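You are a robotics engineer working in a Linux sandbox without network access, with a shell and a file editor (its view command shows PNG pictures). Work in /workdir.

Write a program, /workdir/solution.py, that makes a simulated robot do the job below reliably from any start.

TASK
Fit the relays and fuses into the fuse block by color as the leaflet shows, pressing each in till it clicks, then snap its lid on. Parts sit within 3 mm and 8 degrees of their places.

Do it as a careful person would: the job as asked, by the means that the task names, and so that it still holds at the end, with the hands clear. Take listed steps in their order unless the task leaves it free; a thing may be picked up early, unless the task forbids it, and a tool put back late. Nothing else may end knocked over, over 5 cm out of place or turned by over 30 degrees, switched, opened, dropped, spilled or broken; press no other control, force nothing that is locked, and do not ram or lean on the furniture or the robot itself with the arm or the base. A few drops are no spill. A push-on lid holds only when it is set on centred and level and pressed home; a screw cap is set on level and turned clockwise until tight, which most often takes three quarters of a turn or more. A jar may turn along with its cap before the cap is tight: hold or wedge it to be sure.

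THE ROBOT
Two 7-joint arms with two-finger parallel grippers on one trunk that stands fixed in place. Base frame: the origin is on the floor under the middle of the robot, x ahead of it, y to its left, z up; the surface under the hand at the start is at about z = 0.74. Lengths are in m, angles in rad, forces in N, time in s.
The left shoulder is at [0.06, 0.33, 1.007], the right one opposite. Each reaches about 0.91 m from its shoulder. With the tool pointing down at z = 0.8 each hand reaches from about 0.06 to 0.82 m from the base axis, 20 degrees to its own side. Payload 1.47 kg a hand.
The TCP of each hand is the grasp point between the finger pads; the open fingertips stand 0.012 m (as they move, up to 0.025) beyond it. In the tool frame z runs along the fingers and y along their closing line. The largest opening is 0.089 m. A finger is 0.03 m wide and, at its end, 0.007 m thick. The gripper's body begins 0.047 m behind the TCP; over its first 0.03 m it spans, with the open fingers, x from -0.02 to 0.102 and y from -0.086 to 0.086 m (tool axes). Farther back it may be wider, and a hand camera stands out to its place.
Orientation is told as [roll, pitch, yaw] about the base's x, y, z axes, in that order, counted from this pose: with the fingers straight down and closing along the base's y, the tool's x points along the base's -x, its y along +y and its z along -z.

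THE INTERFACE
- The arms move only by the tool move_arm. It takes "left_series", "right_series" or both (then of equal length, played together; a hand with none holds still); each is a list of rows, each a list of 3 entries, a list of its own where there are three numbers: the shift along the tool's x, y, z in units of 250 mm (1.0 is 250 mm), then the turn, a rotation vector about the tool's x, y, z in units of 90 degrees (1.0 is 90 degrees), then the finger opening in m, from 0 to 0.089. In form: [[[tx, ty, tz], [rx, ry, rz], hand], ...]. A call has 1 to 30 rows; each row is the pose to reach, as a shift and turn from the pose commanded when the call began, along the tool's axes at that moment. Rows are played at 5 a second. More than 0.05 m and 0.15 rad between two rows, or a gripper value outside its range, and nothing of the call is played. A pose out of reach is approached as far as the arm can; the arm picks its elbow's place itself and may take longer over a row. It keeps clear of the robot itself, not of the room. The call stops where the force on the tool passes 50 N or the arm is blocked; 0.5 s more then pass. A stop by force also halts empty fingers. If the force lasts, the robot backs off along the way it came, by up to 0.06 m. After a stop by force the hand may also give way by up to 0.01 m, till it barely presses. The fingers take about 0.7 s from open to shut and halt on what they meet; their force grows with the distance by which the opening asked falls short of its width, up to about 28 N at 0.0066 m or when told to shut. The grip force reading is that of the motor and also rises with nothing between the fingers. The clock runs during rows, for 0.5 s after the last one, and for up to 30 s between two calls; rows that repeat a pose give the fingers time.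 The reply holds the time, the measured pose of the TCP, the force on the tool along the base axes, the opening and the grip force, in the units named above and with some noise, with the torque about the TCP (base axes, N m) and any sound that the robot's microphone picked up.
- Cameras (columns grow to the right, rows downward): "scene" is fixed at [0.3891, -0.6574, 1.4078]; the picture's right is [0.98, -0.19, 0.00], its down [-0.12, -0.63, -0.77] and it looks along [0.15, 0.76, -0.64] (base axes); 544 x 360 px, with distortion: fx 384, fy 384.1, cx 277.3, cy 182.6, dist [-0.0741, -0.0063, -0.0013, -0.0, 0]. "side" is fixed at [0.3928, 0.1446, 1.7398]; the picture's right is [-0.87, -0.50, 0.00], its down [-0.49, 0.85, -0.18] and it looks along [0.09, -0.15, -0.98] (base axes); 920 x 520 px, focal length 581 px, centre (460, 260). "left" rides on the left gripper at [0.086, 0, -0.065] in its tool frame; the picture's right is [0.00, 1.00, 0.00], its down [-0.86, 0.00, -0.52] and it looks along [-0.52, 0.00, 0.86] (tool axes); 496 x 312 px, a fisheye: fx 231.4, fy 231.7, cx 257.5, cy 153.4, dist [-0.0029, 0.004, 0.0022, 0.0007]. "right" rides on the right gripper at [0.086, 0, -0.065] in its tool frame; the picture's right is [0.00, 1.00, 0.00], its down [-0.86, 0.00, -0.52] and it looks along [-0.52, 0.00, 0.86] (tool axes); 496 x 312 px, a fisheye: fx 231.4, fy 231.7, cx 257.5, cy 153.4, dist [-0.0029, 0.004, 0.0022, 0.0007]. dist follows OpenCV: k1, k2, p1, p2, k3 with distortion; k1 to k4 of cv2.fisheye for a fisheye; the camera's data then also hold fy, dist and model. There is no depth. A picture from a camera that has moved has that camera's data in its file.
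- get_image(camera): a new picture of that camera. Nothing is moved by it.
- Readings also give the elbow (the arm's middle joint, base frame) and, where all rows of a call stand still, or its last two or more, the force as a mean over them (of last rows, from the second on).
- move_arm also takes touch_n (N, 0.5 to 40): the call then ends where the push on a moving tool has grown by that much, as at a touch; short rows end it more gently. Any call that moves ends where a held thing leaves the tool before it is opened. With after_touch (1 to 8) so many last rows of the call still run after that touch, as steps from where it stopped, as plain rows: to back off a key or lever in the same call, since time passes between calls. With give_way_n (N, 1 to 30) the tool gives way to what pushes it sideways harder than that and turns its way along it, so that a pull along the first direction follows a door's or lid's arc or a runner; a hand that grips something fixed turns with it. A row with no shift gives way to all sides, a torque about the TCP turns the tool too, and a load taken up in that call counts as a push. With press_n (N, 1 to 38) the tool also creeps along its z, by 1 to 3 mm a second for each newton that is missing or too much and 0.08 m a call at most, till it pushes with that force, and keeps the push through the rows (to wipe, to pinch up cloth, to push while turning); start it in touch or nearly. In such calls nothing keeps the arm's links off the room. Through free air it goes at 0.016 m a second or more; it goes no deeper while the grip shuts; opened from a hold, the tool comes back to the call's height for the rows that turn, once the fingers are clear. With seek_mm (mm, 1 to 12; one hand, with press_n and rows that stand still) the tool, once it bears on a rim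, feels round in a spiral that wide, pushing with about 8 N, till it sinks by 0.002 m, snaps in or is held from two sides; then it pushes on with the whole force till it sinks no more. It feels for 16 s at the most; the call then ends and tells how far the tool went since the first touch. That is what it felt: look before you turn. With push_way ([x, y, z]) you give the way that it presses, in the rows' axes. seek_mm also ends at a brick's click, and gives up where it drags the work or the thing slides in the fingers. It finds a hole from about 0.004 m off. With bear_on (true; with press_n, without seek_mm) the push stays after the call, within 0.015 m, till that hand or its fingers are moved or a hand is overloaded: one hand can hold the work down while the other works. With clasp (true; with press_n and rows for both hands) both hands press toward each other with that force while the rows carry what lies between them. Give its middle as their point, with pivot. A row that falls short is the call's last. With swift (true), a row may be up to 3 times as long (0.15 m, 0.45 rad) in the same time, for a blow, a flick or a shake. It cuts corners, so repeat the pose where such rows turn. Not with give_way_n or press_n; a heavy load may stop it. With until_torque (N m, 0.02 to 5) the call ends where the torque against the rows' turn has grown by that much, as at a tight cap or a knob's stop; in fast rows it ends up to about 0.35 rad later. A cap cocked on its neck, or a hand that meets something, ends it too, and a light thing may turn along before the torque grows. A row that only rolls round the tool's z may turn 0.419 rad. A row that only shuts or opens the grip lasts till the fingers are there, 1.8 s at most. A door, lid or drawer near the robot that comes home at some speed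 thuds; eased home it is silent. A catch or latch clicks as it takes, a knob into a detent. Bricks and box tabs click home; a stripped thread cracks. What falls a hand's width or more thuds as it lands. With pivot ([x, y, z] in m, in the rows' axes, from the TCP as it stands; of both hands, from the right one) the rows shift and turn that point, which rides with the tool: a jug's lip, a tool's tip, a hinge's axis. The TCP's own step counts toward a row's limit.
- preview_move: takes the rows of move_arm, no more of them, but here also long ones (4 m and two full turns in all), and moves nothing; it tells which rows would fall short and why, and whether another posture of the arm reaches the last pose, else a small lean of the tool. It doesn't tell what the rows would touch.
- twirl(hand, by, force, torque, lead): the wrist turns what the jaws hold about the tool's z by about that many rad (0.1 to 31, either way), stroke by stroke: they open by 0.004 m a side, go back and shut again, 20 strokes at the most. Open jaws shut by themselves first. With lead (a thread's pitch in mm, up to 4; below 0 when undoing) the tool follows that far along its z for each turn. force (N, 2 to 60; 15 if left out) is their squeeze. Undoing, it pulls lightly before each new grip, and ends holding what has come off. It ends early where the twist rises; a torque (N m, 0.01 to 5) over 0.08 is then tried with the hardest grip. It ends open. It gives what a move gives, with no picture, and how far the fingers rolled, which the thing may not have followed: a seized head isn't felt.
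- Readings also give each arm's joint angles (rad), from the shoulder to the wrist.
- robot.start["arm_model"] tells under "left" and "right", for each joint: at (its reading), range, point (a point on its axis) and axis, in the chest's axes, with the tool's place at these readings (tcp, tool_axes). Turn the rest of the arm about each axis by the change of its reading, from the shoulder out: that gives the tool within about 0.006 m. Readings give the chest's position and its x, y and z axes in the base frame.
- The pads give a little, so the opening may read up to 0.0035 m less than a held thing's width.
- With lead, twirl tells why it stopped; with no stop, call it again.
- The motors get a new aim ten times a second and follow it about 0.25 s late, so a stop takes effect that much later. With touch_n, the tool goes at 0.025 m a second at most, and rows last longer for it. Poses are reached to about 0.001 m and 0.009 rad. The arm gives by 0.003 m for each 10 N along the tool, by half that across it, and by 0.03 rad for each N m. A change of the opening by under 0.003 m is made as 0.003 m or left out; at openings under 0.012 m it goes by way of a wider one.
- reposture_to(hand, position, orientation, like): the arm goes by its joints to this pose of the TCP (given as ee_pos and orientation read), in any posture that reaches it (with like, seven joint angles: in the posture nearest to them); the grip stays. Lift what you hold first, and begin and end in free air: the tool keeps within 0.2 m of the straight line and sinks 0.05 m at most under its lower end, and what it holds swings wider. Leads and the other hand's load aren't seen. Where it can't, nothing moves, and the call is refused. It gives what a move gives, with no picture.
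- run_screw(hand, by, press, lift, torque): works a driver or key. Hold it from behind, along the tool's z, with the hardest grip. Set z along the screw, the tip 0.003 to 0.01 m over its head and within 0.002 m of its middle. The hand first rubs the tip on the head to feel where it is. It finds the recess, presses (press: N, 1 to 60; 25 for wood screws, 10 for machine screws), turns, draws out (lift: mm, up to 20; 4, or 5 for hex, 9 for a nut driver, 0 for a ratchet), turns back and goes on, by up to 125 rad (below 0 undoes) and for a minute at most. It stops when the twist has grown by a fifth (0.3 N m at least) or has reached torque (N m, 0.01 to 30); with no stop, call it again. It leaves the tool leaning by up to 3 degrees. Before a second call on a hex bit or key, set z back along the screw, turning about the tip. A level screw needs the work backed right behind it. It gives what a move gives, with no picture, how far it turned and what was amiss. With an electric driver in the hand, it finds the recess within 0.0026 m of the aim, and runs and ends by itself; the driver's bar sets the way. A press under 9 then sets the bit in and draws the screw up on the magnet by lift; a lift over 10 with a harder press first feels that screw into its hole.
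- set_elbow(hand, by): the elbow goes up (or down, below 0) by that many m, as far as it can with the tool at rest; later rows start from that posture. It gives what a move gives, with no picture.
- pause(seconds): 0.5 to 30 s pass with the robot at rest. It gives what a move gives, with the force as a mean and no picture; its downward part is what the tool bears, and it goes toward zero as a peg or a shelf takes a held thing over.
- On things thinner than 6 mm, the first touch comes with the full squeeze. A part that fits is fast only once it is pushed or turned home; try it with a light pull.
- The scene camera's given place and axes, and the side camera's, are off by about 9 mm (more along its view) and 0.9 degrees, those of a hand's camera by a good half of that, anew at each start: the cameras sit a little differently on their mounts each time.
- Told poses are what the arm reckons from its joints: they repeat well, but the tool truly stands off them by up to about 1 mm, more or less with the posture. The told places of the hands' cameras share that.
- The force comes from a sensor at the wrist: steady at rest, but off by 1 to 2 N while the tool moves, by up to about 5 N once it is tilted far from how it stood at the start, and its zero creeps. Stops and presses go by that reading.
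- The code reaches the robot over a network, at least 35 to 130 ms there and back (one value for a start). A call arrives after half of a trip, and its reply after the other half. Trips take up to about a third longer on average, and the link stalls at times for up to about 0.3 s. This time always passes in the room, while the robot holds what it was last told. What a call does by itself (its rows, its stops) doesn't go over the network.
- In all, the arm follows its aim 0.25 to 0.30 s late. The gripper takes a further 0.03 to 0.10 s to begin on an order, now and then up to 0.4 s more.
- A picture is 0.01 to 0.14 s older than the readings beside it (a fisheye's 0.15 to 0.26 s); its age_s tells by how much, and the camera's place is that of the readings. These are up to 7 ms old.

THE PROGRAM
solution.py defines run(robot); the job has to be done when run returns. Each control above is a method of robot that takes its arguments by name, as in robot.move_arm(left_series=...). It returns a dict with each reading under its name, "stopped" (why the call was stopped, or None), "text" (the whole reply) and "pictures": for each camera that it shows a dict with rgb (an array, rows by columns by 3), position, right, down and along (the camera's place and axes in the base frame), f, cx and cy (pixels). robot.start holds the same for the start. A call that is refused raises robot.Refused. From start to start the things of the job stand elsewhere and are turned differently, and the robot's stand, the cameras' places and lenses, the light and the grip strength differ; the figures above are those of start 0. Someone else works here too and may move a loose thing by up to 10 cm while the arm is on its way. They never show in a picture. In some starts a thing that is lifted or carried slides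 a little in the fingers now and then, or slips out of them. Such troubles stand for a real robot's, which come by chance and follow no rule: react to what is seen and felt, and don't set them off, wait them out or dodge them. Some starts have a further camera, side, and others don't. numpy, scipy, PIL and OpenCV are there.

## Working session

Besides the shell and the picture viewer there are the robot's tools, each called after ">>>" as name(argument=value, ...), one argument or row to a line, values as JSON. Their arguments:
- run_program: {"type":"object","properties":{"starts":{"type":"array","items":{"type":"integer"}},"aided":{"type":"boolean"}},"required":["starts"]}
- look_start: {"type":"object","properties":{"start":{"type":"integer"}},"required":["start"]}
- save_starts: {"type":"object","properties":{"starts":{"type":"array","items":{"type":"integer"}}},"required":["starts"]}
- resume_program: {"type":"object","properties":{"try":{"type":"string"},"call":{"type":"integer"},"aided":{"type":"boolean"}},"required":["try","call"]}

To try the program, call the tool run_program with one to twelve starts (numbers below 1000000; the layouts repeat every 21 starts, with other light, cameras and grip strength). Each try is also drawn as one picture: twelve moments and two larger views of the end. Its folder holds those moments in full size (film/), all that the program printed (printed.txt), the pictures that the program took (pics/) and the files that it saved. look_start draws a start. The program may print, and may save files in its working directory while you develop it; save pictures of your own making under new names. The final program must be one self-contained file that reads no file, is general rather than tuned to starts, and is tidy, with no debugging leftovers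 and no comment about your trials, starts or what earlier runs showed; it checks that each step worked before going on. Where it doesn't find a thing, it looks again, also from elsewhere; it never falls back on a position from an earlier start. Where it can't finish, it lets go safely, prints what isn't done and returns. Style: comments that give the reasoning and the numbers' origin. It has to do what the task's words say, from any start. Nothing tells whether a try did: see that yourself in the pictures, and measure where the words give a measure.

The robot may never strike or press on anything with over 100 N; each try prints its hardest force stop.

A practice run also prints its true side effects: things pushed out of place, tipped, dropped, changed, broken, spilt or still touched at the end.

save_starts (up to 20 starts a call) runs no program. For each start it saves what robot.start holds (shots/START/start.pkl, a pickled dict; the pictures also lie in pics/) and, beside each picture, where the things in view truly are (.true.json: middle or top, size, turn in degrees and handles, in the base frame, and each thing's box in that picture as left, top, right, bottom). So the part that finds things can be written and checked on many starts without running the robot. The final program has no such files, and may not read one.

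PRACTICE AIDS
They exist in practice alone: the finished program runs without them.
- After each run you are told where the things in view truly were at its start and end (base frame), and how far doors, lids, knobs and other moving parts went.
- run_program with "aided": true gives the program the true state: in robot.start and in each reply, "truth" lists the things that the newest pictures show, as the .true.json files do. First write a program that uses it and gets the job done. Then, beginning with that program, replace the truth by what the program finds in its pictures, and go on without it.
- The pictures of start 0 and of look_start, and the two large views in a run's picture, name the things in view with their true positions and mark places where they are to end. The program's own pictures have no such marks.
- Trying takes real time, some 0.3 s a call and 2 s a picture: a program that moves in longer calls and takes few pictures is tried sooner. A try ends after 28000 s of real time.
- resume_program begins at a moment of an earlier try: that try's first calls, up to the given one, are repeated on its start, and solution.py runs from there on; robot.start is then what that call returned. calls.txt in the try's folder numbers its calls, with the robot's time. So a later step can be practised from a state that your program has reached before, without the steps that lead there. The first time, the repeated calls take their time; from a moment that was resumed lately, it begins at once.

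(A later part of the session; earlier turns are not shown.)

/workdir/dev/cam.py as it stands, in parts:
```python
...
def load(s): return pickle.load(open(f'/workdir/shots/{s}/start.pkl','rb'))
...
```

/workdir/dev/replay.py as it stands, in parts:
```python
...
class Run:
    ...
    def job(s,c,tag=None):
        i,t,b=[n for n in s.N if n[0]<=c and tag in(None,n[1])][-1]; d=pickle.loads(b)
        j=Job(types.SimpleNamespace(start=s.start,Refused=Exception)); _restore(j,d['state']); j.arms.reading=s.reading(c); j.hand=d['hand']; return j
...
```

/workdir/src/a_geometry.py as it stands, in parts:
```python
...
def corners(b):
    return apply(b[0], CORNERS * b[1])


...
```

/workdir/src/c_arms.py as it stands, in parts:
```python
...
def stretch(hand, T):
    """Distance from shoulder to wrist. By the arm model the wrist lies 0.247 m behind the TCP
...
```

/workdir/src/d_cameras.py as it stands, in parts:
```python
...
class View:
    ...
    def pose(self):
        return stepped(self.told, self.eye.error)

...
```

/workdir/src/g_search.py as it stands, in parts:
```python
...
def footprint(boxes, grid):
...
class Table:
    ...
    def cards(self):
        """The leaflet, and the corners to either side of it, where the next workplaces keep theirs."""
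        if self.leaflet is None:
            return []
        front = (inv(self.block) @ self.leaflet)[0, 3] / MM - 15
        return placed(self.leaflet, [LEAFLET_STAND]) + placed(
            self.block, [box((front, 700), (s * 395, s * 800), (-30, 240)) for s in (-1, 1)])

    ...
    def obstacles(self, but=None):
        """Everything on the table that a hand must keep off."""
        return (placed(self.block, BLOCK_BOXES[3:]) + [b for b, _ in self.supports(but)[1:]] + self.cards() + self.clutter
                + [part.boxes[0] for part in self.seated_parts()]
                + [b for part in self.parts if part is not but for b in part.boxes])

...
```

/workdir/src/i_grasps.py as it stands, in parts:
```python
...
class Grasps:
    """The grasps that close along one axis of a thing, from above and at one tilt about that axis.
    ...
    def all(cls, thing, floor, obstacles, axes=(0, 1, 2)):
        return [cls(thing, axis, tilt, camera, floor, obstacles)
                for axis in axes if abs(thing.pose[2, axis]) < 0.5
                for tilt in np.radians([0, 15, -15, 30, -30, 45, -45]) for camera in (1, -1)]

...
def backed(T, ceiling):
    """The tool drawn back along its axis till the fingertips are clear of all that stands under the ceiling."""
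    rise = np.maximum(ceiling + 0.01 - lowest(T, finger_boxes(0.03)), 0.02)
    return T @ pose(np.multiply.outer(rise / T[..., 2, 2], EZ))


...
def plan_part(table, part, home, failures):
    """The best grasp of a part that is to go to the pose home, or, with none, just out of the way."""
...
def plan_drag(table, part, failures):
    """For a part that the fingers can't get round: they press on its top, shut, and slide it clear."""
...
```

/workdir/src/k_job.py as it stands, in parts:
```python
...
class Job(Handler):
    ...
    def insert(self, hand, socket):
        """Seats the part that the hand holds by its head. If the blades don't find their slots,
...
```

View /tmp/m.png

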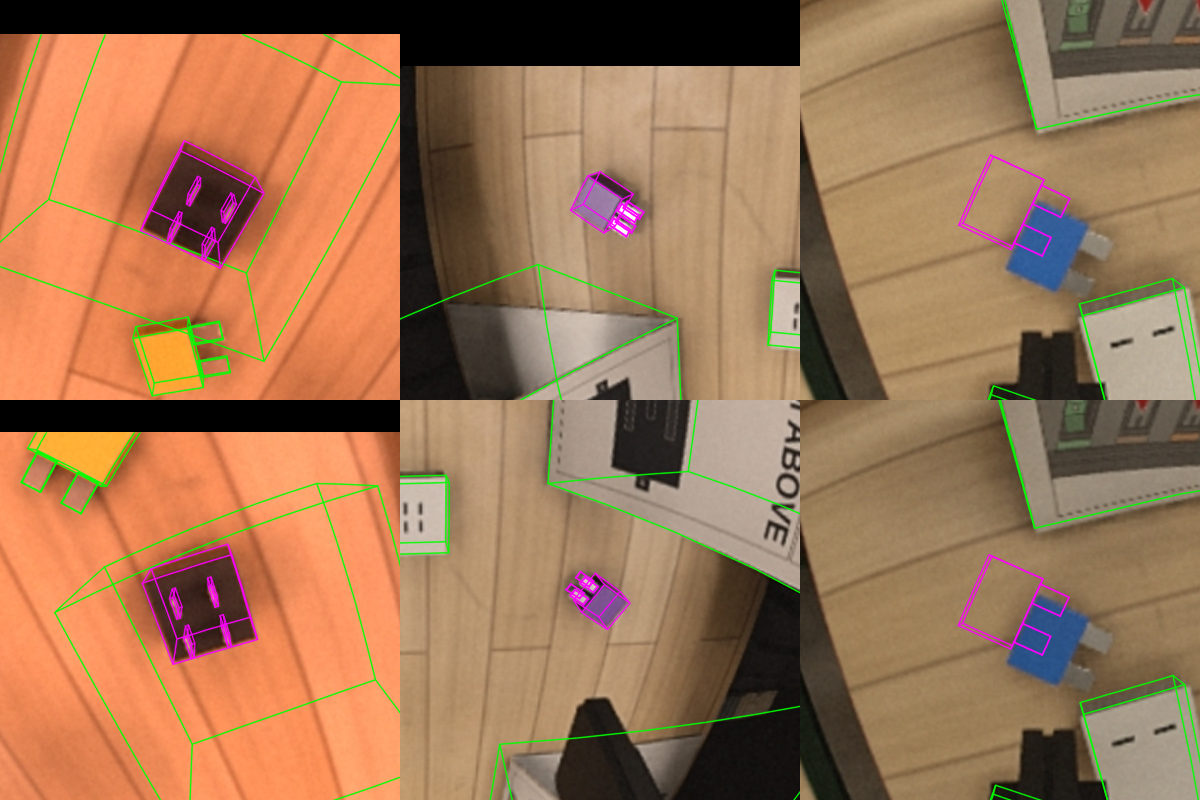

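```bash
cd /workdir; export OMP_NUM_THREADS=1 OPENBLAS_NUM_THREADS=1; cat > /tmp/a.py <<'E'
import sys; sys.path.insert(0,'/workdir/dev')
from replay import *
for name,c,kind,hand in (('032_start52',391,'purple','right'),('032_start57',458,'blue','left')):
    r=Run(name); j=r.job(c); T=j.table
    p=[p for p in T.parts if p.kind==kind][0]; print(name,p.centre)
    for g in Grasps.all(p,T.height,T.obstacles(p)):
        tools=p.pose@g.holds
        if not len(tools): print(g.axis,round(np.degrees(g.tilt)),'none'); continue
        s=stretch(hand,tools); sb=stretch(hand,backed(tools,T.ceiling))
        if s.min()<.67: print(g.axis,round(np.degrees(g.tilt)),'n',len(tools),'stretch %.3f %.3f'%(s.min(),sb.min()),'room %.1f'%(g.room.max()*1e3),'area',g.area.max().round(), 'x',tools[0,:3,0].round(2), 'tcp z %.3f'%tools[g.area.argmax(),2,3])
    t=time.time(); d=plan_drag(T,p,[]); print(d and (d.worth,d.shift),time.time()-t)
    t=time.time(); d=plan_part(T,p,None,[]); print(d and (d.worth),time.time()-t)
E
python /tmp/a.py
```

```text
032_start52 [ 0.8301 -0.183   0.7478]
0 15 n 173 stretch 0.645 0.636 room 4.7 area 259.0 x [ 0.82 -0.52  0.26] tcp z 0.770
0 -15 n 173 stretch 0.645 0.636 room 4.7 area 259.0 x [-0.82  0.52 -0.26] tcp z 0.770
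0 30 n 112 stretch 0.613 0.589 room -2.1 area 216.0 x [ 0.73 -0.46  0.5 ] tcp z 0.771
0 -30 n 112 stretch 0.613 0.589 room -2.1 area 216.0 x [-0.73  0.46 -0.5 ] tcp z 0.771
0 45 n 89 stretch 0.589 0.547 room -8.4 area 202.0 x [ 0.6  -0.38  0.71] tcp z 0.770
0 -45 n 89 stretch 0.589 0.547 room -16.3 area 202.0 x [-0.6   0.38 -0.71] tcp z 0.770
2 15 n 37 stretch 0.653 0.644 room -6.4 area 128.0 x [0.52 0.82 0.26] tcp z 0.769
2 -15 n 37 stretch 0.653 0.644 room 7.0 area 128.0 x [-0.52 -0.82 -0.26] tcp z 0.769
2 30 n 13 stretch 0.624 0.601 room -20.0 area 100.0 x [0.46 0.73 0.5 ] tcp z 0.771
2 -30 n 13 stretch 0.624 0.601 room -20.0 area 100.0 x [-0.46 -0.73 -0.5 ] tcp z 0.771
2 45 n 10 stretch 0.600 0.561 room -20.0 area 91.0 x [0.38 0.6  0.71] tcp z 0.770
2 -45 n 10 stretch 0.600 0.561 room -20.0 area 91.0 x [-0.38 -0.6  -0.71] tcp z 0.770
None 0.07829737663269043
None 0.9119930267333984
032_start57 [0.8048 0.1121 0.744 ]
0 30 n 16 stretch 0.660 0.653 room 7.0 area 63.0 x [0.55 0.67 0.5 ] tcp z 0.770
0 -30 n 16 stretch 0.660 0.653 room 7.0 area 63.0 x [-0.55 -0.67 -0.5 ] tcp z 0.770
0 45 n 11 stretch 0.652 0.641 room 7.0 area 54.0 x [0.45 0.55 0.71] tcp z 0.769
0 -45 n 11 stretch 0.652 0.641 room -5.0 area 54.0 x [-0.45 -0.55 -0.71] tcp z 0.769
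2 15 n 1 stretch 0.640 0.625 room -4.2 area 50.0 x [ 0.75 -0.61  0.26] tcp z 0.769
2 -15 n 1 stretch 0.640 0.625 room -4.2 area 50.0 x [-0.75  0.61 -0.26] tcp z 0.769
2 30 none
2 30 none
2 -30 none
2 -30 none
2 45 none
2 45 none
2 -45 none
2 -45 none
(np.float64(0.4311612347128374), array([0.0141, 0.0141, 0.    ])) 0.3788442611694336
None 0.6114528179168701
```

```bash
cd /workdir; export OMP_NUM_THREADS=1 OPENBLAS_NUM_THREADS=1; python - <<'E'
import json,glob
seen={}
for f in glob.glob('/workdir/shots/5/pics/*.true.json'):
    d=json.load(open(f)); d=d if isinstance(d,list) else d.get('things',d)
    for t in d: seen[t['name']]=t
for n,t in seen.items():
    if not n.endswith(('fuse','relay')): print(n,t.get('centre'),t.get('size'),t.get('foot_top_z'))
E
ls runs/032_start47/pics | wc -l; sed -n 922,934p runs/032_start47/calls.txt; ls runs/032_start47/pics | sed -n '1,10p'
cat > /tmp/a.py <<'E'
import sys; sys.path.insert(0,'/workdir/dev')
from replay import *
r=Run('032_start47'); j=r.job(118); T=j.table
print(corners(T.board).round(3)[1::2]); print([ (b[0][:2,3].round(2).tolist(),b[1][:2].round(3).tolist()) for b in T.clutter])
im=cv2.cvtColor((T.bare*128+T.top*127).astype(np.uint8),8); im[footprint(T.clutter,T.grid)]//=np.uint8([3,3,1]); im[footprint(T.cards(),T.grid)]//=np.uint8([1,3,3])
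im=cv2.resize(im[::-1,::-1],None,fx=2.5,fy=2.5)
s=cv2.imread('/workdir/shots/5/pics/000_side.png'); s=cv2.resize(s,None,fx=500/s.shape[0],fy=500/s.shape[0])
cv2.imwrite('/tmp/m.png',np.hstack([im[:500],s[:500]]))
E
python /tmp/a.py
```

```text
fuse block lid [0.669, -0.063, 0.767] [0.236, 0.116, 0.055] [0.74, 0.795]
carbon drag washer [0.58, -0.493, 0.761] [0.031, 0.031, 0.002] [0.76, 0.762]
knurled handle nut [0.658, -0.485, 0.746] [0.02, 0.02, 0.013] [0.74, 0.753]
fuse block leaflet [0.885, -0.07, 0.873] [0.42, 0.193, 0.265] [0.74, 1.005]
984
922 1670.2 s get_image
923 1673.3 s move_arm
924 1674.2 s move_arm
925 1674.3 s get_image
926 1676.5 s move_arm
927 1677.4 s move_arm
928 1677.5 s get_image
929 1681.1 s move_arm
930 1687.5 s move_arm
931 1691.4 s move_arm
932 1696.2 s move_arm
933 1697.9 s move_arm
934 1698.0 s get_image
000_left.json
000_left.png
000_right.json
000_right.png
000_scene.json
000_scene.png
000_side.json
000_side.png
009_left.json
009_left.png
[[ 0.955 -0.621  0.74 ]
 [ 0.187 -0.62   0.74 ]
 [ 0.956  0.251  0.74 ]
 [ 0.188  0.252  0.74 ]]
[([0.51, -0.57], [0.028, 0.024]), ([0.66, -0.57], [0.03, 0.026]), ([0.66, -0.49], [0.02, 0.012]), ([0.95, -0.33], [0.014, 0.006])]
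```

View /tmp/m.png

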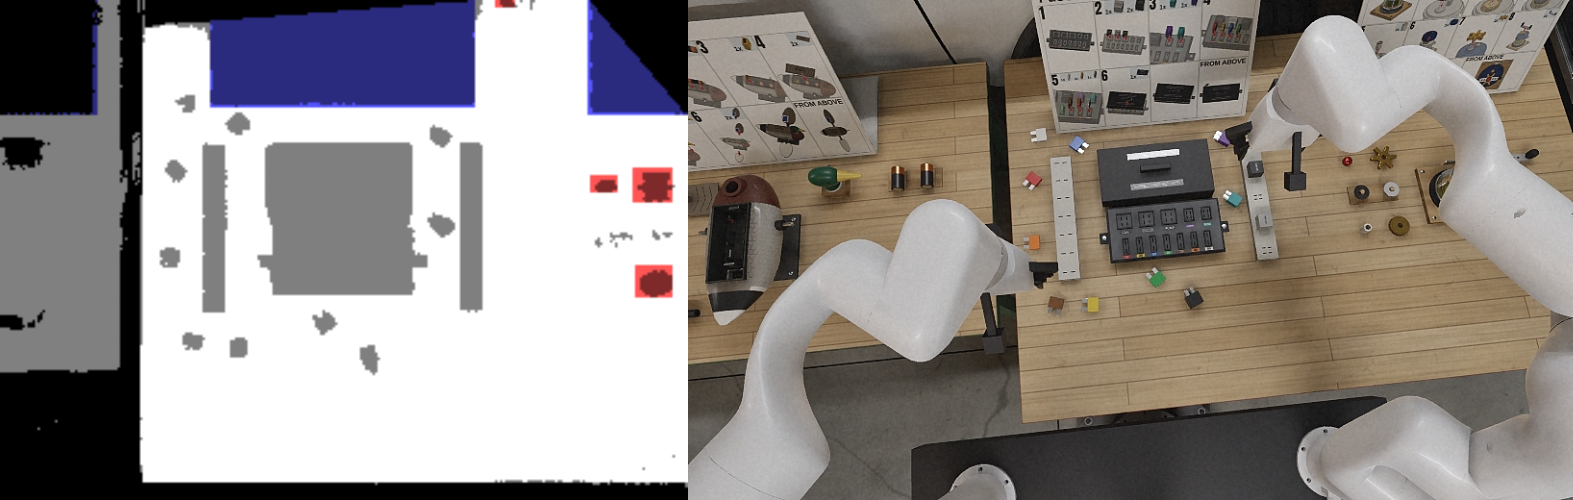

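```bash
cd /workdir; wc -l src/*.py; cat src/a_geometry.py src/b_things.py src/c_arms.py
```

```text
   131 src/a_geometry.py
    86 src/b_things.py
   222 src/c_arms.py
    84 src/d_cameras.py
   135 src/e_block.py
   209 src/f_fitting.py
   410 src/g_search.py
   186 src/h_scene.py
   187 src/i_grasps.py
   330 src/j_handling.py
   265 src/k_job.py
  2245 total
import contextlib
import functools
import itertools
import re

import cv2
import numpy as np
from scipy.ndimage import gaussian_filter
from scipy.optimize import least_squares
from scipy.spatial.transform import Rotation

MM = 1e-3
HANDS = ("left", "right")
SIDE = {"left": 1.0, "right": -1.0}
OTHER = {"left": "right", "right": "left"}
EX, EY, EZ = np.eye(3)


# ---------------------------------------------------------------- geometry
# A pose is a 4 x 4 matrix; most helpers also take stacks of them.

def pose(p=(0, 0, 0), R=None):
    p = np.asarray(p, float)
    R = np.eye(3) if R is None else np.asarray(R, float)
    T = np.zeros(np.broadcast_shapes(p.shape[:-1], R.shape[:-2]) + (4, 4))
    T[..., :3, :3], T[..., :3, 3], T[..., 3, 3] = R, p, 1
    return T


def turn(vector):
    return Rotation.from_rotvec(vector).as_matrix()


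def yawed(angle):
    return turn(np.multiply.outer(angle, EZ))


def unit(v):
    return v / np.maximum(np.linalg.norm(v, axis=-1, keepdims=True), 1e-12)


def inv(T):
    return np.linalg.inv(T)


def apply(T, points):
    return points @ np.swapaxes(T[..., :3, :3], -1, -2) + T[..., None, :3, 3]


def moved(T, shift):
    """T shifted along the base's axes."""
    return pose(shift) @ T


def stepped(T, step):
    """T shifted and turned along its own axes by six numbers."""
    step = np.asarray(step, float)
    return T @ pose(step[..., :3], turn(step[..., 3:]))


def apart(A, B):
    """Distance and angle between two poses."""
    return (np.linalg.norm(A[:3, 3] - B[:3, 3]),
            Rotation.from_matrix(A[:3, :3].T @ B[:3, :3]).magnitude())


def heading(v):
    return np.arctan2(v[1], v[0])


def wrapped(angle):
    return (angle + np.pi) % (2 * np.pi) - np.pi


def box(x, y, z):
    """A box (pose, half sizes) from its ranges in mm."""
    span = np.sort(np.array([x, y, z], float), 1) * MM
    return pose(span.mean(1)), (span[:, 1] - span[:, 0]) / 2


def placed(T, boxes):
    return [(T @ B, half) for B, half in boxes]


def grown(boxes, by):
    return [(B, half + by) for B, half in boxes]


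CORNERS = np.array(list(itertools.product((-1, 1), repeat=3)), float)


def corners(b):
    return apply(b[0], CORNERS * b[1])


def gaps(A, B):
    """Clearance between each box of A and each of B (below 0: they overlap).

    It is the widest gap along the 15 separating axes, which never overstates the distance.
    The poses of A may be stacks.
    """
    Ta, Tb = np.stack([T for T, _ in A], -3)[..., :, None, :, :], np.stack([T for T, _ in B])
    ha, hb = np.stack([h for _, h in A])[:, None], np.stack([h for _, h in B])
    back = np.swapaxes(Ta[..., :3, :3], -1, -2)
    R = back @ Tb[:, :3, :3]
    t = (back @ (Tb[:, :3, 3] - Ta[..., :3, 3])[..., None])[..., 0]
    S = np.abs(R)
    best = np.maximum((np.abs(t) - ha - (S * hb[:, None]).sum(-1)).max(-1),
                      (np.abs((t[..., None] * R).sum(-2)) - hb - (S * ha[..., None]).sum(-2)).max(-1))
    for i, j in itertools.product(range(3), repeat=2):
        k, l, m, n = (i + 1) % 3, (i + 2) % 3, (j + 1) % 3, (j + 2) % 3
        gap = (np.abs(t[..., l] * R[..., k, j] - t[..., k] * R[..., l, j])
               - ha[..., k] * S[..., l, j] - ha[..., l] * S[..., k, j]
               - hb[..., m] * S[..., i, n] - hb[..., n] * S[..., i, m])
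        length = np.sqrt(np.maximum(1 - R[..., i, j] ** 2, 0))
        best = np.maximum(best, np.where(length > 0.01, gap / np.maximum(length, 0.01), -1))
    return best


def first_hit(origin, rays, boxes):
    """For each ray: how many of its lengths away it first meets a box, and which (-1: none)."""
    reach, which = np.full(rays.shape[:-1], np.inf), np.full(rays.shape[:-1], -1)
    for k, (T, half) in enumerate(boxes):
        o, d = (origin - T[:3, 3]) @ T[:3, :3], rays @ T[:3, :3]
        d = np.where(np.abs(d) < 1e-9, 1e-9, d)
        mid, span = -o / d, half / np.abs(d)
        near, far = (mid - span).max(-1), (mid + span).min(-1)
        hit = (near < far) & (near > 0) & (near < reach)
        reach, which = np.where(hit, near, reach), np.where(hit, k, which)
    return reach, which



# ---------------------------------------------------------------- the things
# Sizes are in mm and were measured on the kit. Where things stand is always looked up.

class Shape:
    """A fuse or relay. Its frame: x across the width, y through the thickness, z from the
    blades to the head, with the origin where the blades leave the body."""

    def __init__(self, width, thickness, length, blade_x, blade_y, blade_width):
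        self.size = np.array([width, thickness, length]) * MM
        self.body = box((-width / 2, width / 2), (-thickness / 2, thickness / 2), (0, length))
        self.blades = [box((x - blade_width / 2, x + blade_width / 2), (y - 0.5, y + 0.5), (-12, 0))
                       for x in (-blade_x, blade_x) for y in sorted({-blade_y, blade_y})]
        self.boxes = [self.body] + self.blades
        self.hull = box((-width / 2, width / 2), (-thickness / 2, thickness / 2), (-12, length))


BLADE = 12 * MM
FUSE = Shape(29, 9, 22, 8.3, 0, 8)
BIG_RELAY = Shape(28, 28, 25, 6.2, 5.6, 6.3)
SMALL_RELAY = Shape(23, 16, 25, 5, 4, 4.8)

# Each part's shape, and its red, green and blue under a light in which the table's wood reads WOOD.
WOOD = np.array([170.0, 152.0, 125.0])
KINDS = {
    "black": (BIG_RELAY, (36, 36, 38)), "grey": (BIG_RELAY, (146, 148, 151)),
    "teal": (SMALL_RELAY, (60, 148, 155)), "purple": (SMALL_RELAY, (116, 80, 160)),
    "red": (FUSE, (178, 56, 52)), "yellow": (FUSE, (195, 176, 70)), "blue": (FUSE, (56, 108, 186)),
    "green": (FUSE, (62, 148, 82)), "brown": (FUSE, (118, 82, 54)), "orange": (FUSE, (205, 130, 60)),
    "white": (FUSE, (211, 212, 213)),
}

# The leaflet's steps 2 to 5: colour and socket (x, y) in the block's frame. That frame lies in
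# the middle of the top face, with x from the fuse row to the relay row.
STEPS = (
    (("grey", 25, 36), ("black", 25, 82), ("black", 25, -10)),
    (("teal", 25, -88), ("purple", 25, -52)),
    (("green", -29, 0), ("blue", -29, 28), ("yellow", -29, 56), ("red", -29, 84)),
    (("white", -29, -84), ("orange", -29, -56), ("brown", -29, -28)),
)
SOCKETS = [socket for step in STEPS for socket in step]

BLOCK_HEIGHT = 30 * MM
COLLAR_HEIGHT, COLLAR_PLAY, COLLAR_WALL = 5.0, 0.5, 2.0
BLOCK_BODY = box((-55, 55), (-115, 115), (-30, 0))
BLOCK_BOXES = [BLOCK_BODY,
               box((-59, 59), (-119, 119), (-9, -6)),         # the ledge that takes the lid
               box((-11, 11), (-137, 137), (-30, -24)),       # bolted tabs
               box((-47, 42), (-99, 99), (0, COLLAR_HEIGHT))]  # all collars
STRIP_BOX = box((-135, 135), (-20, 20), (0, 17))
# The leaflet's frame lies in its face, at the middle of its foot; it leans back by 28 degrees.
LEAFLET_LEAN, LEAFLET_FACE = turn(0.49 * EY), box((0, 1), (-210, 210), (0, 300))
LEAFLET_STAND = box((0, 175), (-210, 210), (0, 300))
LID_BODY, LID_HANDLE = box((-58, 58), (-118, 118), (0, 37)), box((-6, 6), (-32.5, 32.5), (37, 55))
LID_BOXES = [LID_BODY, LID_HANDLE]
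LID_OVERLAP = 6 * MM    # its rim comes down over the block as far as the ledge
# How high things stand on the table: the lid with its handle, and a seated relay, are 55 mm tall.
# Once it has been let go of, the lid may lie on the block (79 mm), or aslant on the relays.
HEADROOM, LID_HEADROOM = 58 * MM, 100 * MM


class LID:
    """As a thing to be held, the lid is its handle."""
    body, hull, boxes = LID_HANDLE, LID_HANDLE, LID_BOXES


def fingertip(gap):
    """How far the tips stand beyond the TCP: they swing on links as the jaws close."""
    return np.interp(gap / MM, (0, 15, 29, 45, 60, 89), (25, 25.5, 25, 23.7, 21.2, 12.3)) * MM


def finger_boxes(gap):
    g, t = gap / MM / 2, fingertip(gap) / MM
    return [box((-x, x), (s * g, s * (g + y)), (t - back, t - front))
            for s in (-1, 1)
            for x, y, front, back in ((15, 6.5, 0, 40), (11, 13.5, 10, 45), (18, 18, 40, 55))]


def hand_boxes(gap):
    """The gripper in its tool frame: fingers, links, body, wrist, side box and camera."""
    links = np.interp(gap / MM, (0, 40, 89), (55, 74, 88))
    return finger_boxes(gap) + [
        box((-12, 12), (-links, links), (-90, fingertip(gap) / MM - 54)),
        box((-38, 38), (-56, 56), (-130, -47)), box((-50, 50), (-50, 50), (-290, -130)),
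        box((-58, -30), (-20, 20), (-123, -83)), box((30, 115), (-16, 16), (-125, -62))]


# ---------------------------------------------------------------- the arms

class Trouble(Exception):
    """A step did not work out; whoever called it looks again and tries anew."""


DOWN = np.diag([-1.0, 1.0, -1.0])       # the tool's axes at orientation 0
SHOULDER = {hand: np.array([0.06, 0.33 * SIDE[hand], 1.007]) for hand in HANDS}
OPEN = 0.089


def pointing(yaw, lean=(0, 0, 0)):
    """Tool axes: fingers down, turned by yaw, then leant by a rotation vector."""
    return turn(lean) @ yawed(yaw) @ DOWN


def stretch(hand, T):
    """Distance from shoulder to wrist. By the arm model the wrist lies 0.247 m behind the TCP
    and 0.076 m off the tool's axis, and the stretched arm spans 0.649 m."""
    axis = T[..., :3, 2]
    to_shoulder = SHOULDER[hand] - (T[..., :3, 3] - 0.247 * axis)
    along = (to_shoulder * axis).sum(-1)
    across = np.linalg.norm(to_shoulder - along[..., None] * axis, axis=-1)
    return np.hypot(along, across - 0.076)


def in_reach(hand, T, margin=0.012):
    """Neither stretched out nor folded against the trunk."""
    span = stretch(hand, T)
    return (span < 0.649 - margin) & (span > 0.125) & (T[..., 0, 3] > 0.2)


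def posture(hand, T, near=np.radians(165)):
    """A pose as seven numbers: place, lean, and roll counted from 'camera towards the shoulder'.

    The last joint reads about 170 degrees less than this roll, so that rolls from -15 to 345
    degrees can be had; going from one to another within them never meets the joint's stop.
    """
    axis = np.cross(-EZ, T[..., :3, 2])
    lean = unit(axis) * np.arccos(np.clip(-T[..., 2, 2], -1, 1))[..., None]
    upright = turn(-lean) @ T[..., :3, :3] @ DOWN
    out = T[..., :3, 3] - 0.247 * T[..., :3, 2] - SHOULDER[hand]
    roll = SIDE[hand] * (np.arctan2(upright[..., 1, 0], upright[..., 0, 0])
                         - np.arctan2(out[..., 1], out[..., 0]))
    return np.concatenate([T[..., :3, 3], lean, (near + wrapped(roll - near))[..., None]], -1)


def from_posture(hand, q):
    out = q[..., :3] + 0.247 * turn(q[..., 3:6])[..., 2] - SHOULDER[hand]
    return pose(q[..., :3], pointing(SIDE[hand] * q[..., 6] + np.arctan2(out[..., 1], out[..., 0]),
                                     q[..., 3:6]))


def eased(hand, postures, step, angle):
    """Poses along a line of postures, at most step and angle apart, starting and ending gently."""
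    dense = np.vstack([np.linspace(a, b, 20) for a, b in zip(postures, postures[1:])])
    T = from_posture(hand, dense)
    between = inv(T[:-1]) @ T[1:]
    marks = np.r_[0, np.cumsum(1e-9 + np.maximum(np.linalg.norm(between[:, :3, 3], axis=1) / step,
                                                 Rotation.from_matrix(between[:, :3, :3]).magnitude() / angle))]
    n = int(np.ceil(marks[-1])) + 2
    pace = np.cumsum(np.minimum(np.minimum(np.arange(1, n + 1), np.arange(n, 0, -1)) / 3, 1))
    return from_posture(hand, np.stack([np.interp(pace / pace[-1] * marks[-1], marks, q) for q in dense.T], -1))


class Arms:
    """Moves the hands by poses in the base frame and keeps the newest readings."""

    def __init__(self, robot):
        self.robot, self.reading = robot, robot.start
        self.opening = {hand: min(OPEN, robot.start[hand + "_finger_gap"]) for hand in HANDS}
        self.load = {hand: [] for hand in HANDS}    # boxes of what a hand holds, in its frame
        self.sounds = []

    def call(self, control, **arguments):
        try:
            self.reading = getattr(self.robot, control)(**arguments)
        except self.robot.Refused as refusal:
            raise Trouble(f"{control} was refused: {refusal}") from refusal
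        for line in self.reading["text"].splitlines():
            if line.startswith("heard"):
                self.sounds += re.findall(r"snap|click|pop", line)
                debug("   " + line)

    def clicked(self):
        """Whether a catch has taken since the sounds were cleared, and has not popped open again."""
        return self.sounds[-1:] in (["snap"], ["click"])

    def tool(self, hand):
        R = Rotation.from_euler("xyz", self.reading[hand + "_orientation"]).as_matrix()
        return pose(self.reading[hand + "_ee_pos"], R @ DOWN)

    def gap(self, hand):
        return max(0.0, self.reading[hand + "_finger_gap"])

    def force(self, hand):
        return np.array(self.reading[hand + "_wrist_force"])

    def posture(self, hand):
        return posture(hand, self.tool(hand), self.reading[hand + "_joint angles"][6] + np.radians(170))

    def boxes(self, hand):
        return hand_boxes(self.gap(hand)) + self.load[hand]

    def rows(self, hand, poses):
        """Rows for move_arm; the rotation vectors run on past half a turn without a jump."""
        rows, before = [], np.zeros(3)
        for T in inv(self.tool(hand)) @ np.array(poses):
            w = Rotation.from_matrix(T[:3, :3]).as_rotvec()
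            before = min((w, w - 2 * np.pi * unit(w)), key=lambda v: np.linalg.norm(v - before))
            rows.append([(T[:3, 3] / 0.25).tolist(), (before / (np.pi / 2)).tolist(),
                         float(self.opening[hand])])
        return rows

    def play(self, hand, poses, **options):
        """Goes through the poses, a row each. Returns why it was stopped, or None."""
        for first in range(0, len(poses), 20):
            rows = self.rows(hand, poses[first:first + 20])
            self.call("move_arm", **{hand + "_series": rows}, **options)
            if self.reading["stopped"]:
                return self.reading["stopped"]
        return None

    def rest(self, hand, rows=2):
        """Stands still; the force is then read as a mean."""
        self.play(hand, [self.tool(hand)] * rows)

    def jaws(self, hand, opening):
        self.opening[hand] = float(np.clip(opening, 0, OPEN))
        self.rest(hand)

    def straight(self, hand, T, step=0.012, **options):
        start = self.posture(hand)
        return self.play(hand, eased(hand, [start, posture(hand, T, start[6])], step, 0.08), **options)

    def settle(self, hand, T):
        """Takes up what is left after a move: the arm stops up to a millimetre off."""
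        for _ in range(3):
            off, twist = apart(self.tool(hand), T)
            if off < 0.4 * MM and twist < 0.005:
                return
            if off > 0.015 or twist > 0.1:
                raise Trouble(f"the {hand} hand fell short")
            self.play(hand, [T, T])

    def nudge(self, hand, shift, **options):
        """A shift of the pose that is commanded; under load the hand itself follows only in part."""
        return self.play(hand, [moved(self.tool(hand), shift)] * 3, **options)

    def press(self, hand, force, poses, **options):
        """Goes through the poses while pushing straight down, however the tool leans."""
        return self.play(hand, poses, press_n=force, push_way=(-self.tool(hand)[2, :3]).tolist(), **options)

    def relax(self, hand, zero):
        """Backs off till the hand bears next to nothing, lest it spring forward on letting go.
        The arm gives 0.3 mm per newton along the tool and half that across it."""
        for _ in range(6):
            R, push = self.tool(hand)[:3, :3], self.force(hand) - zero
            if np.linalg.norm(push) < 2.5:
                return
            self.nudge(hand, R @ (np.array([0.15, 0.15, 0.3]) * MM * (push @ R)))

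    def route(self, hand, T, obstacles):
        """Poses that lead to T clear of the obstacles and of the other hand, or None.

        The straight way is tried first, then ever higher ones that draw in towards the shoulder or out.
        """
        obstacles = obstacles + placed(self.tool(OTHER[hand]), self.boxes(OTHER[hand]))
        start, end = self.posture(hand), posture(hand, T)
        for rise, draw in ((0, 0), (0.04, 0), (0.04, 0.05), (0.09, 0.05), (0.09, -0.08), (0.09, 0.12), (0.16, 0.2)):
            points = [start, start.copy(), end.copy(), end]
            for q in points[1:3] if rise else ():
                q[:2] += draw * unit(SHOULDER[hand][:2] - q[:2])
                q[2] = max(start[2], end[2]) + rise
            path = eased(hand, points, 0.04, 0.13)
            check = np.array([self.tool(hand), *eased(hand, points, 0.012, 0.08)])
            room = gaps(placed(check, self.boxes(hand)), obstacles).min(1)
            needed = np.minimum(0.015, np.minimum(room[0], room[-1]) - 1 * MM)
            if (room >= needed).all() and room[-1].min() > 0 and in_reach(hand, path, 0.002).all():
                return path
        return None

    def travel(self, hand, T, obstacles):
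        path = self.route(hand, T, obstacles)
        if path is None:
            raise Trouble(f"no clear way for the {hand} hand")
        stopped = self.play(hand, path)
        if stopped:
            raise Trouble(f"the {hand} hand was stopped on its way: {stopped}")
        if self.swivel(hand) > 0.45:
            self.call("set_elbow", hand=hand, by=0.1)

    def swivel(self, hand):
        """The third joint: 0 with the elbow up. Left to itself it drifts till a joint meets its stop."""
        return abs(self.reading[hand + "_joint angles"][2])

    def park(self, hand, obstacles):
        """High, and out at its own side, where the other arm never needs to be."""
        T = pose([0.38, 0.45 * SIDE[hand], 1.0], pointing(np.pi))
        if apart(self.tool(hand), T)[0] > 0.01:
            if self.route(hand, T, obstacles) is None:
                # Going by the joints, the tool may sink by 0.05 m, so it first gains more than that.
                self.straight(hand, moved(self.tool(hand), 0.09 * EZ), touch_n=8.0)
            else:
                self.travel(hand, T, obstacles)
        if self.swivel(hand) > 0.7 or apart(self.tool(hand), T)[0] > 0.01:
            debug("   reposture", hand, self.reading[hand + "_joint angles"])
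            with contextlib.suppress(Trouble):      # refused, the arm still works as it stands
                self.call("reposture_to", hand=hand, position=T[:3, 3].tolist(), orientation=[0, 0, np.pi],
                          like=[-0.36, -0.5, 0, 2.4, 0, 1.2, 0])

    def go(self, hand, T, obstacles):
        """An arm that has wound itself up is straightened out on the way, unless it carries something."""
        self.travel(hand, T, obstacles)
        if not self.load[hand] and (self.swivel(hand) > 1.3 or apart(self.tool(hand), T)[0] > 0.01):
            self.park(hand, obstacles)
            self.travel(hand, T, obstacles)
        off, twist = apart(self.tool(hand), T)
        if off > 0.01 or twist > 0.08:
            raise Trouble(f"the {hand} hand fell short")
```

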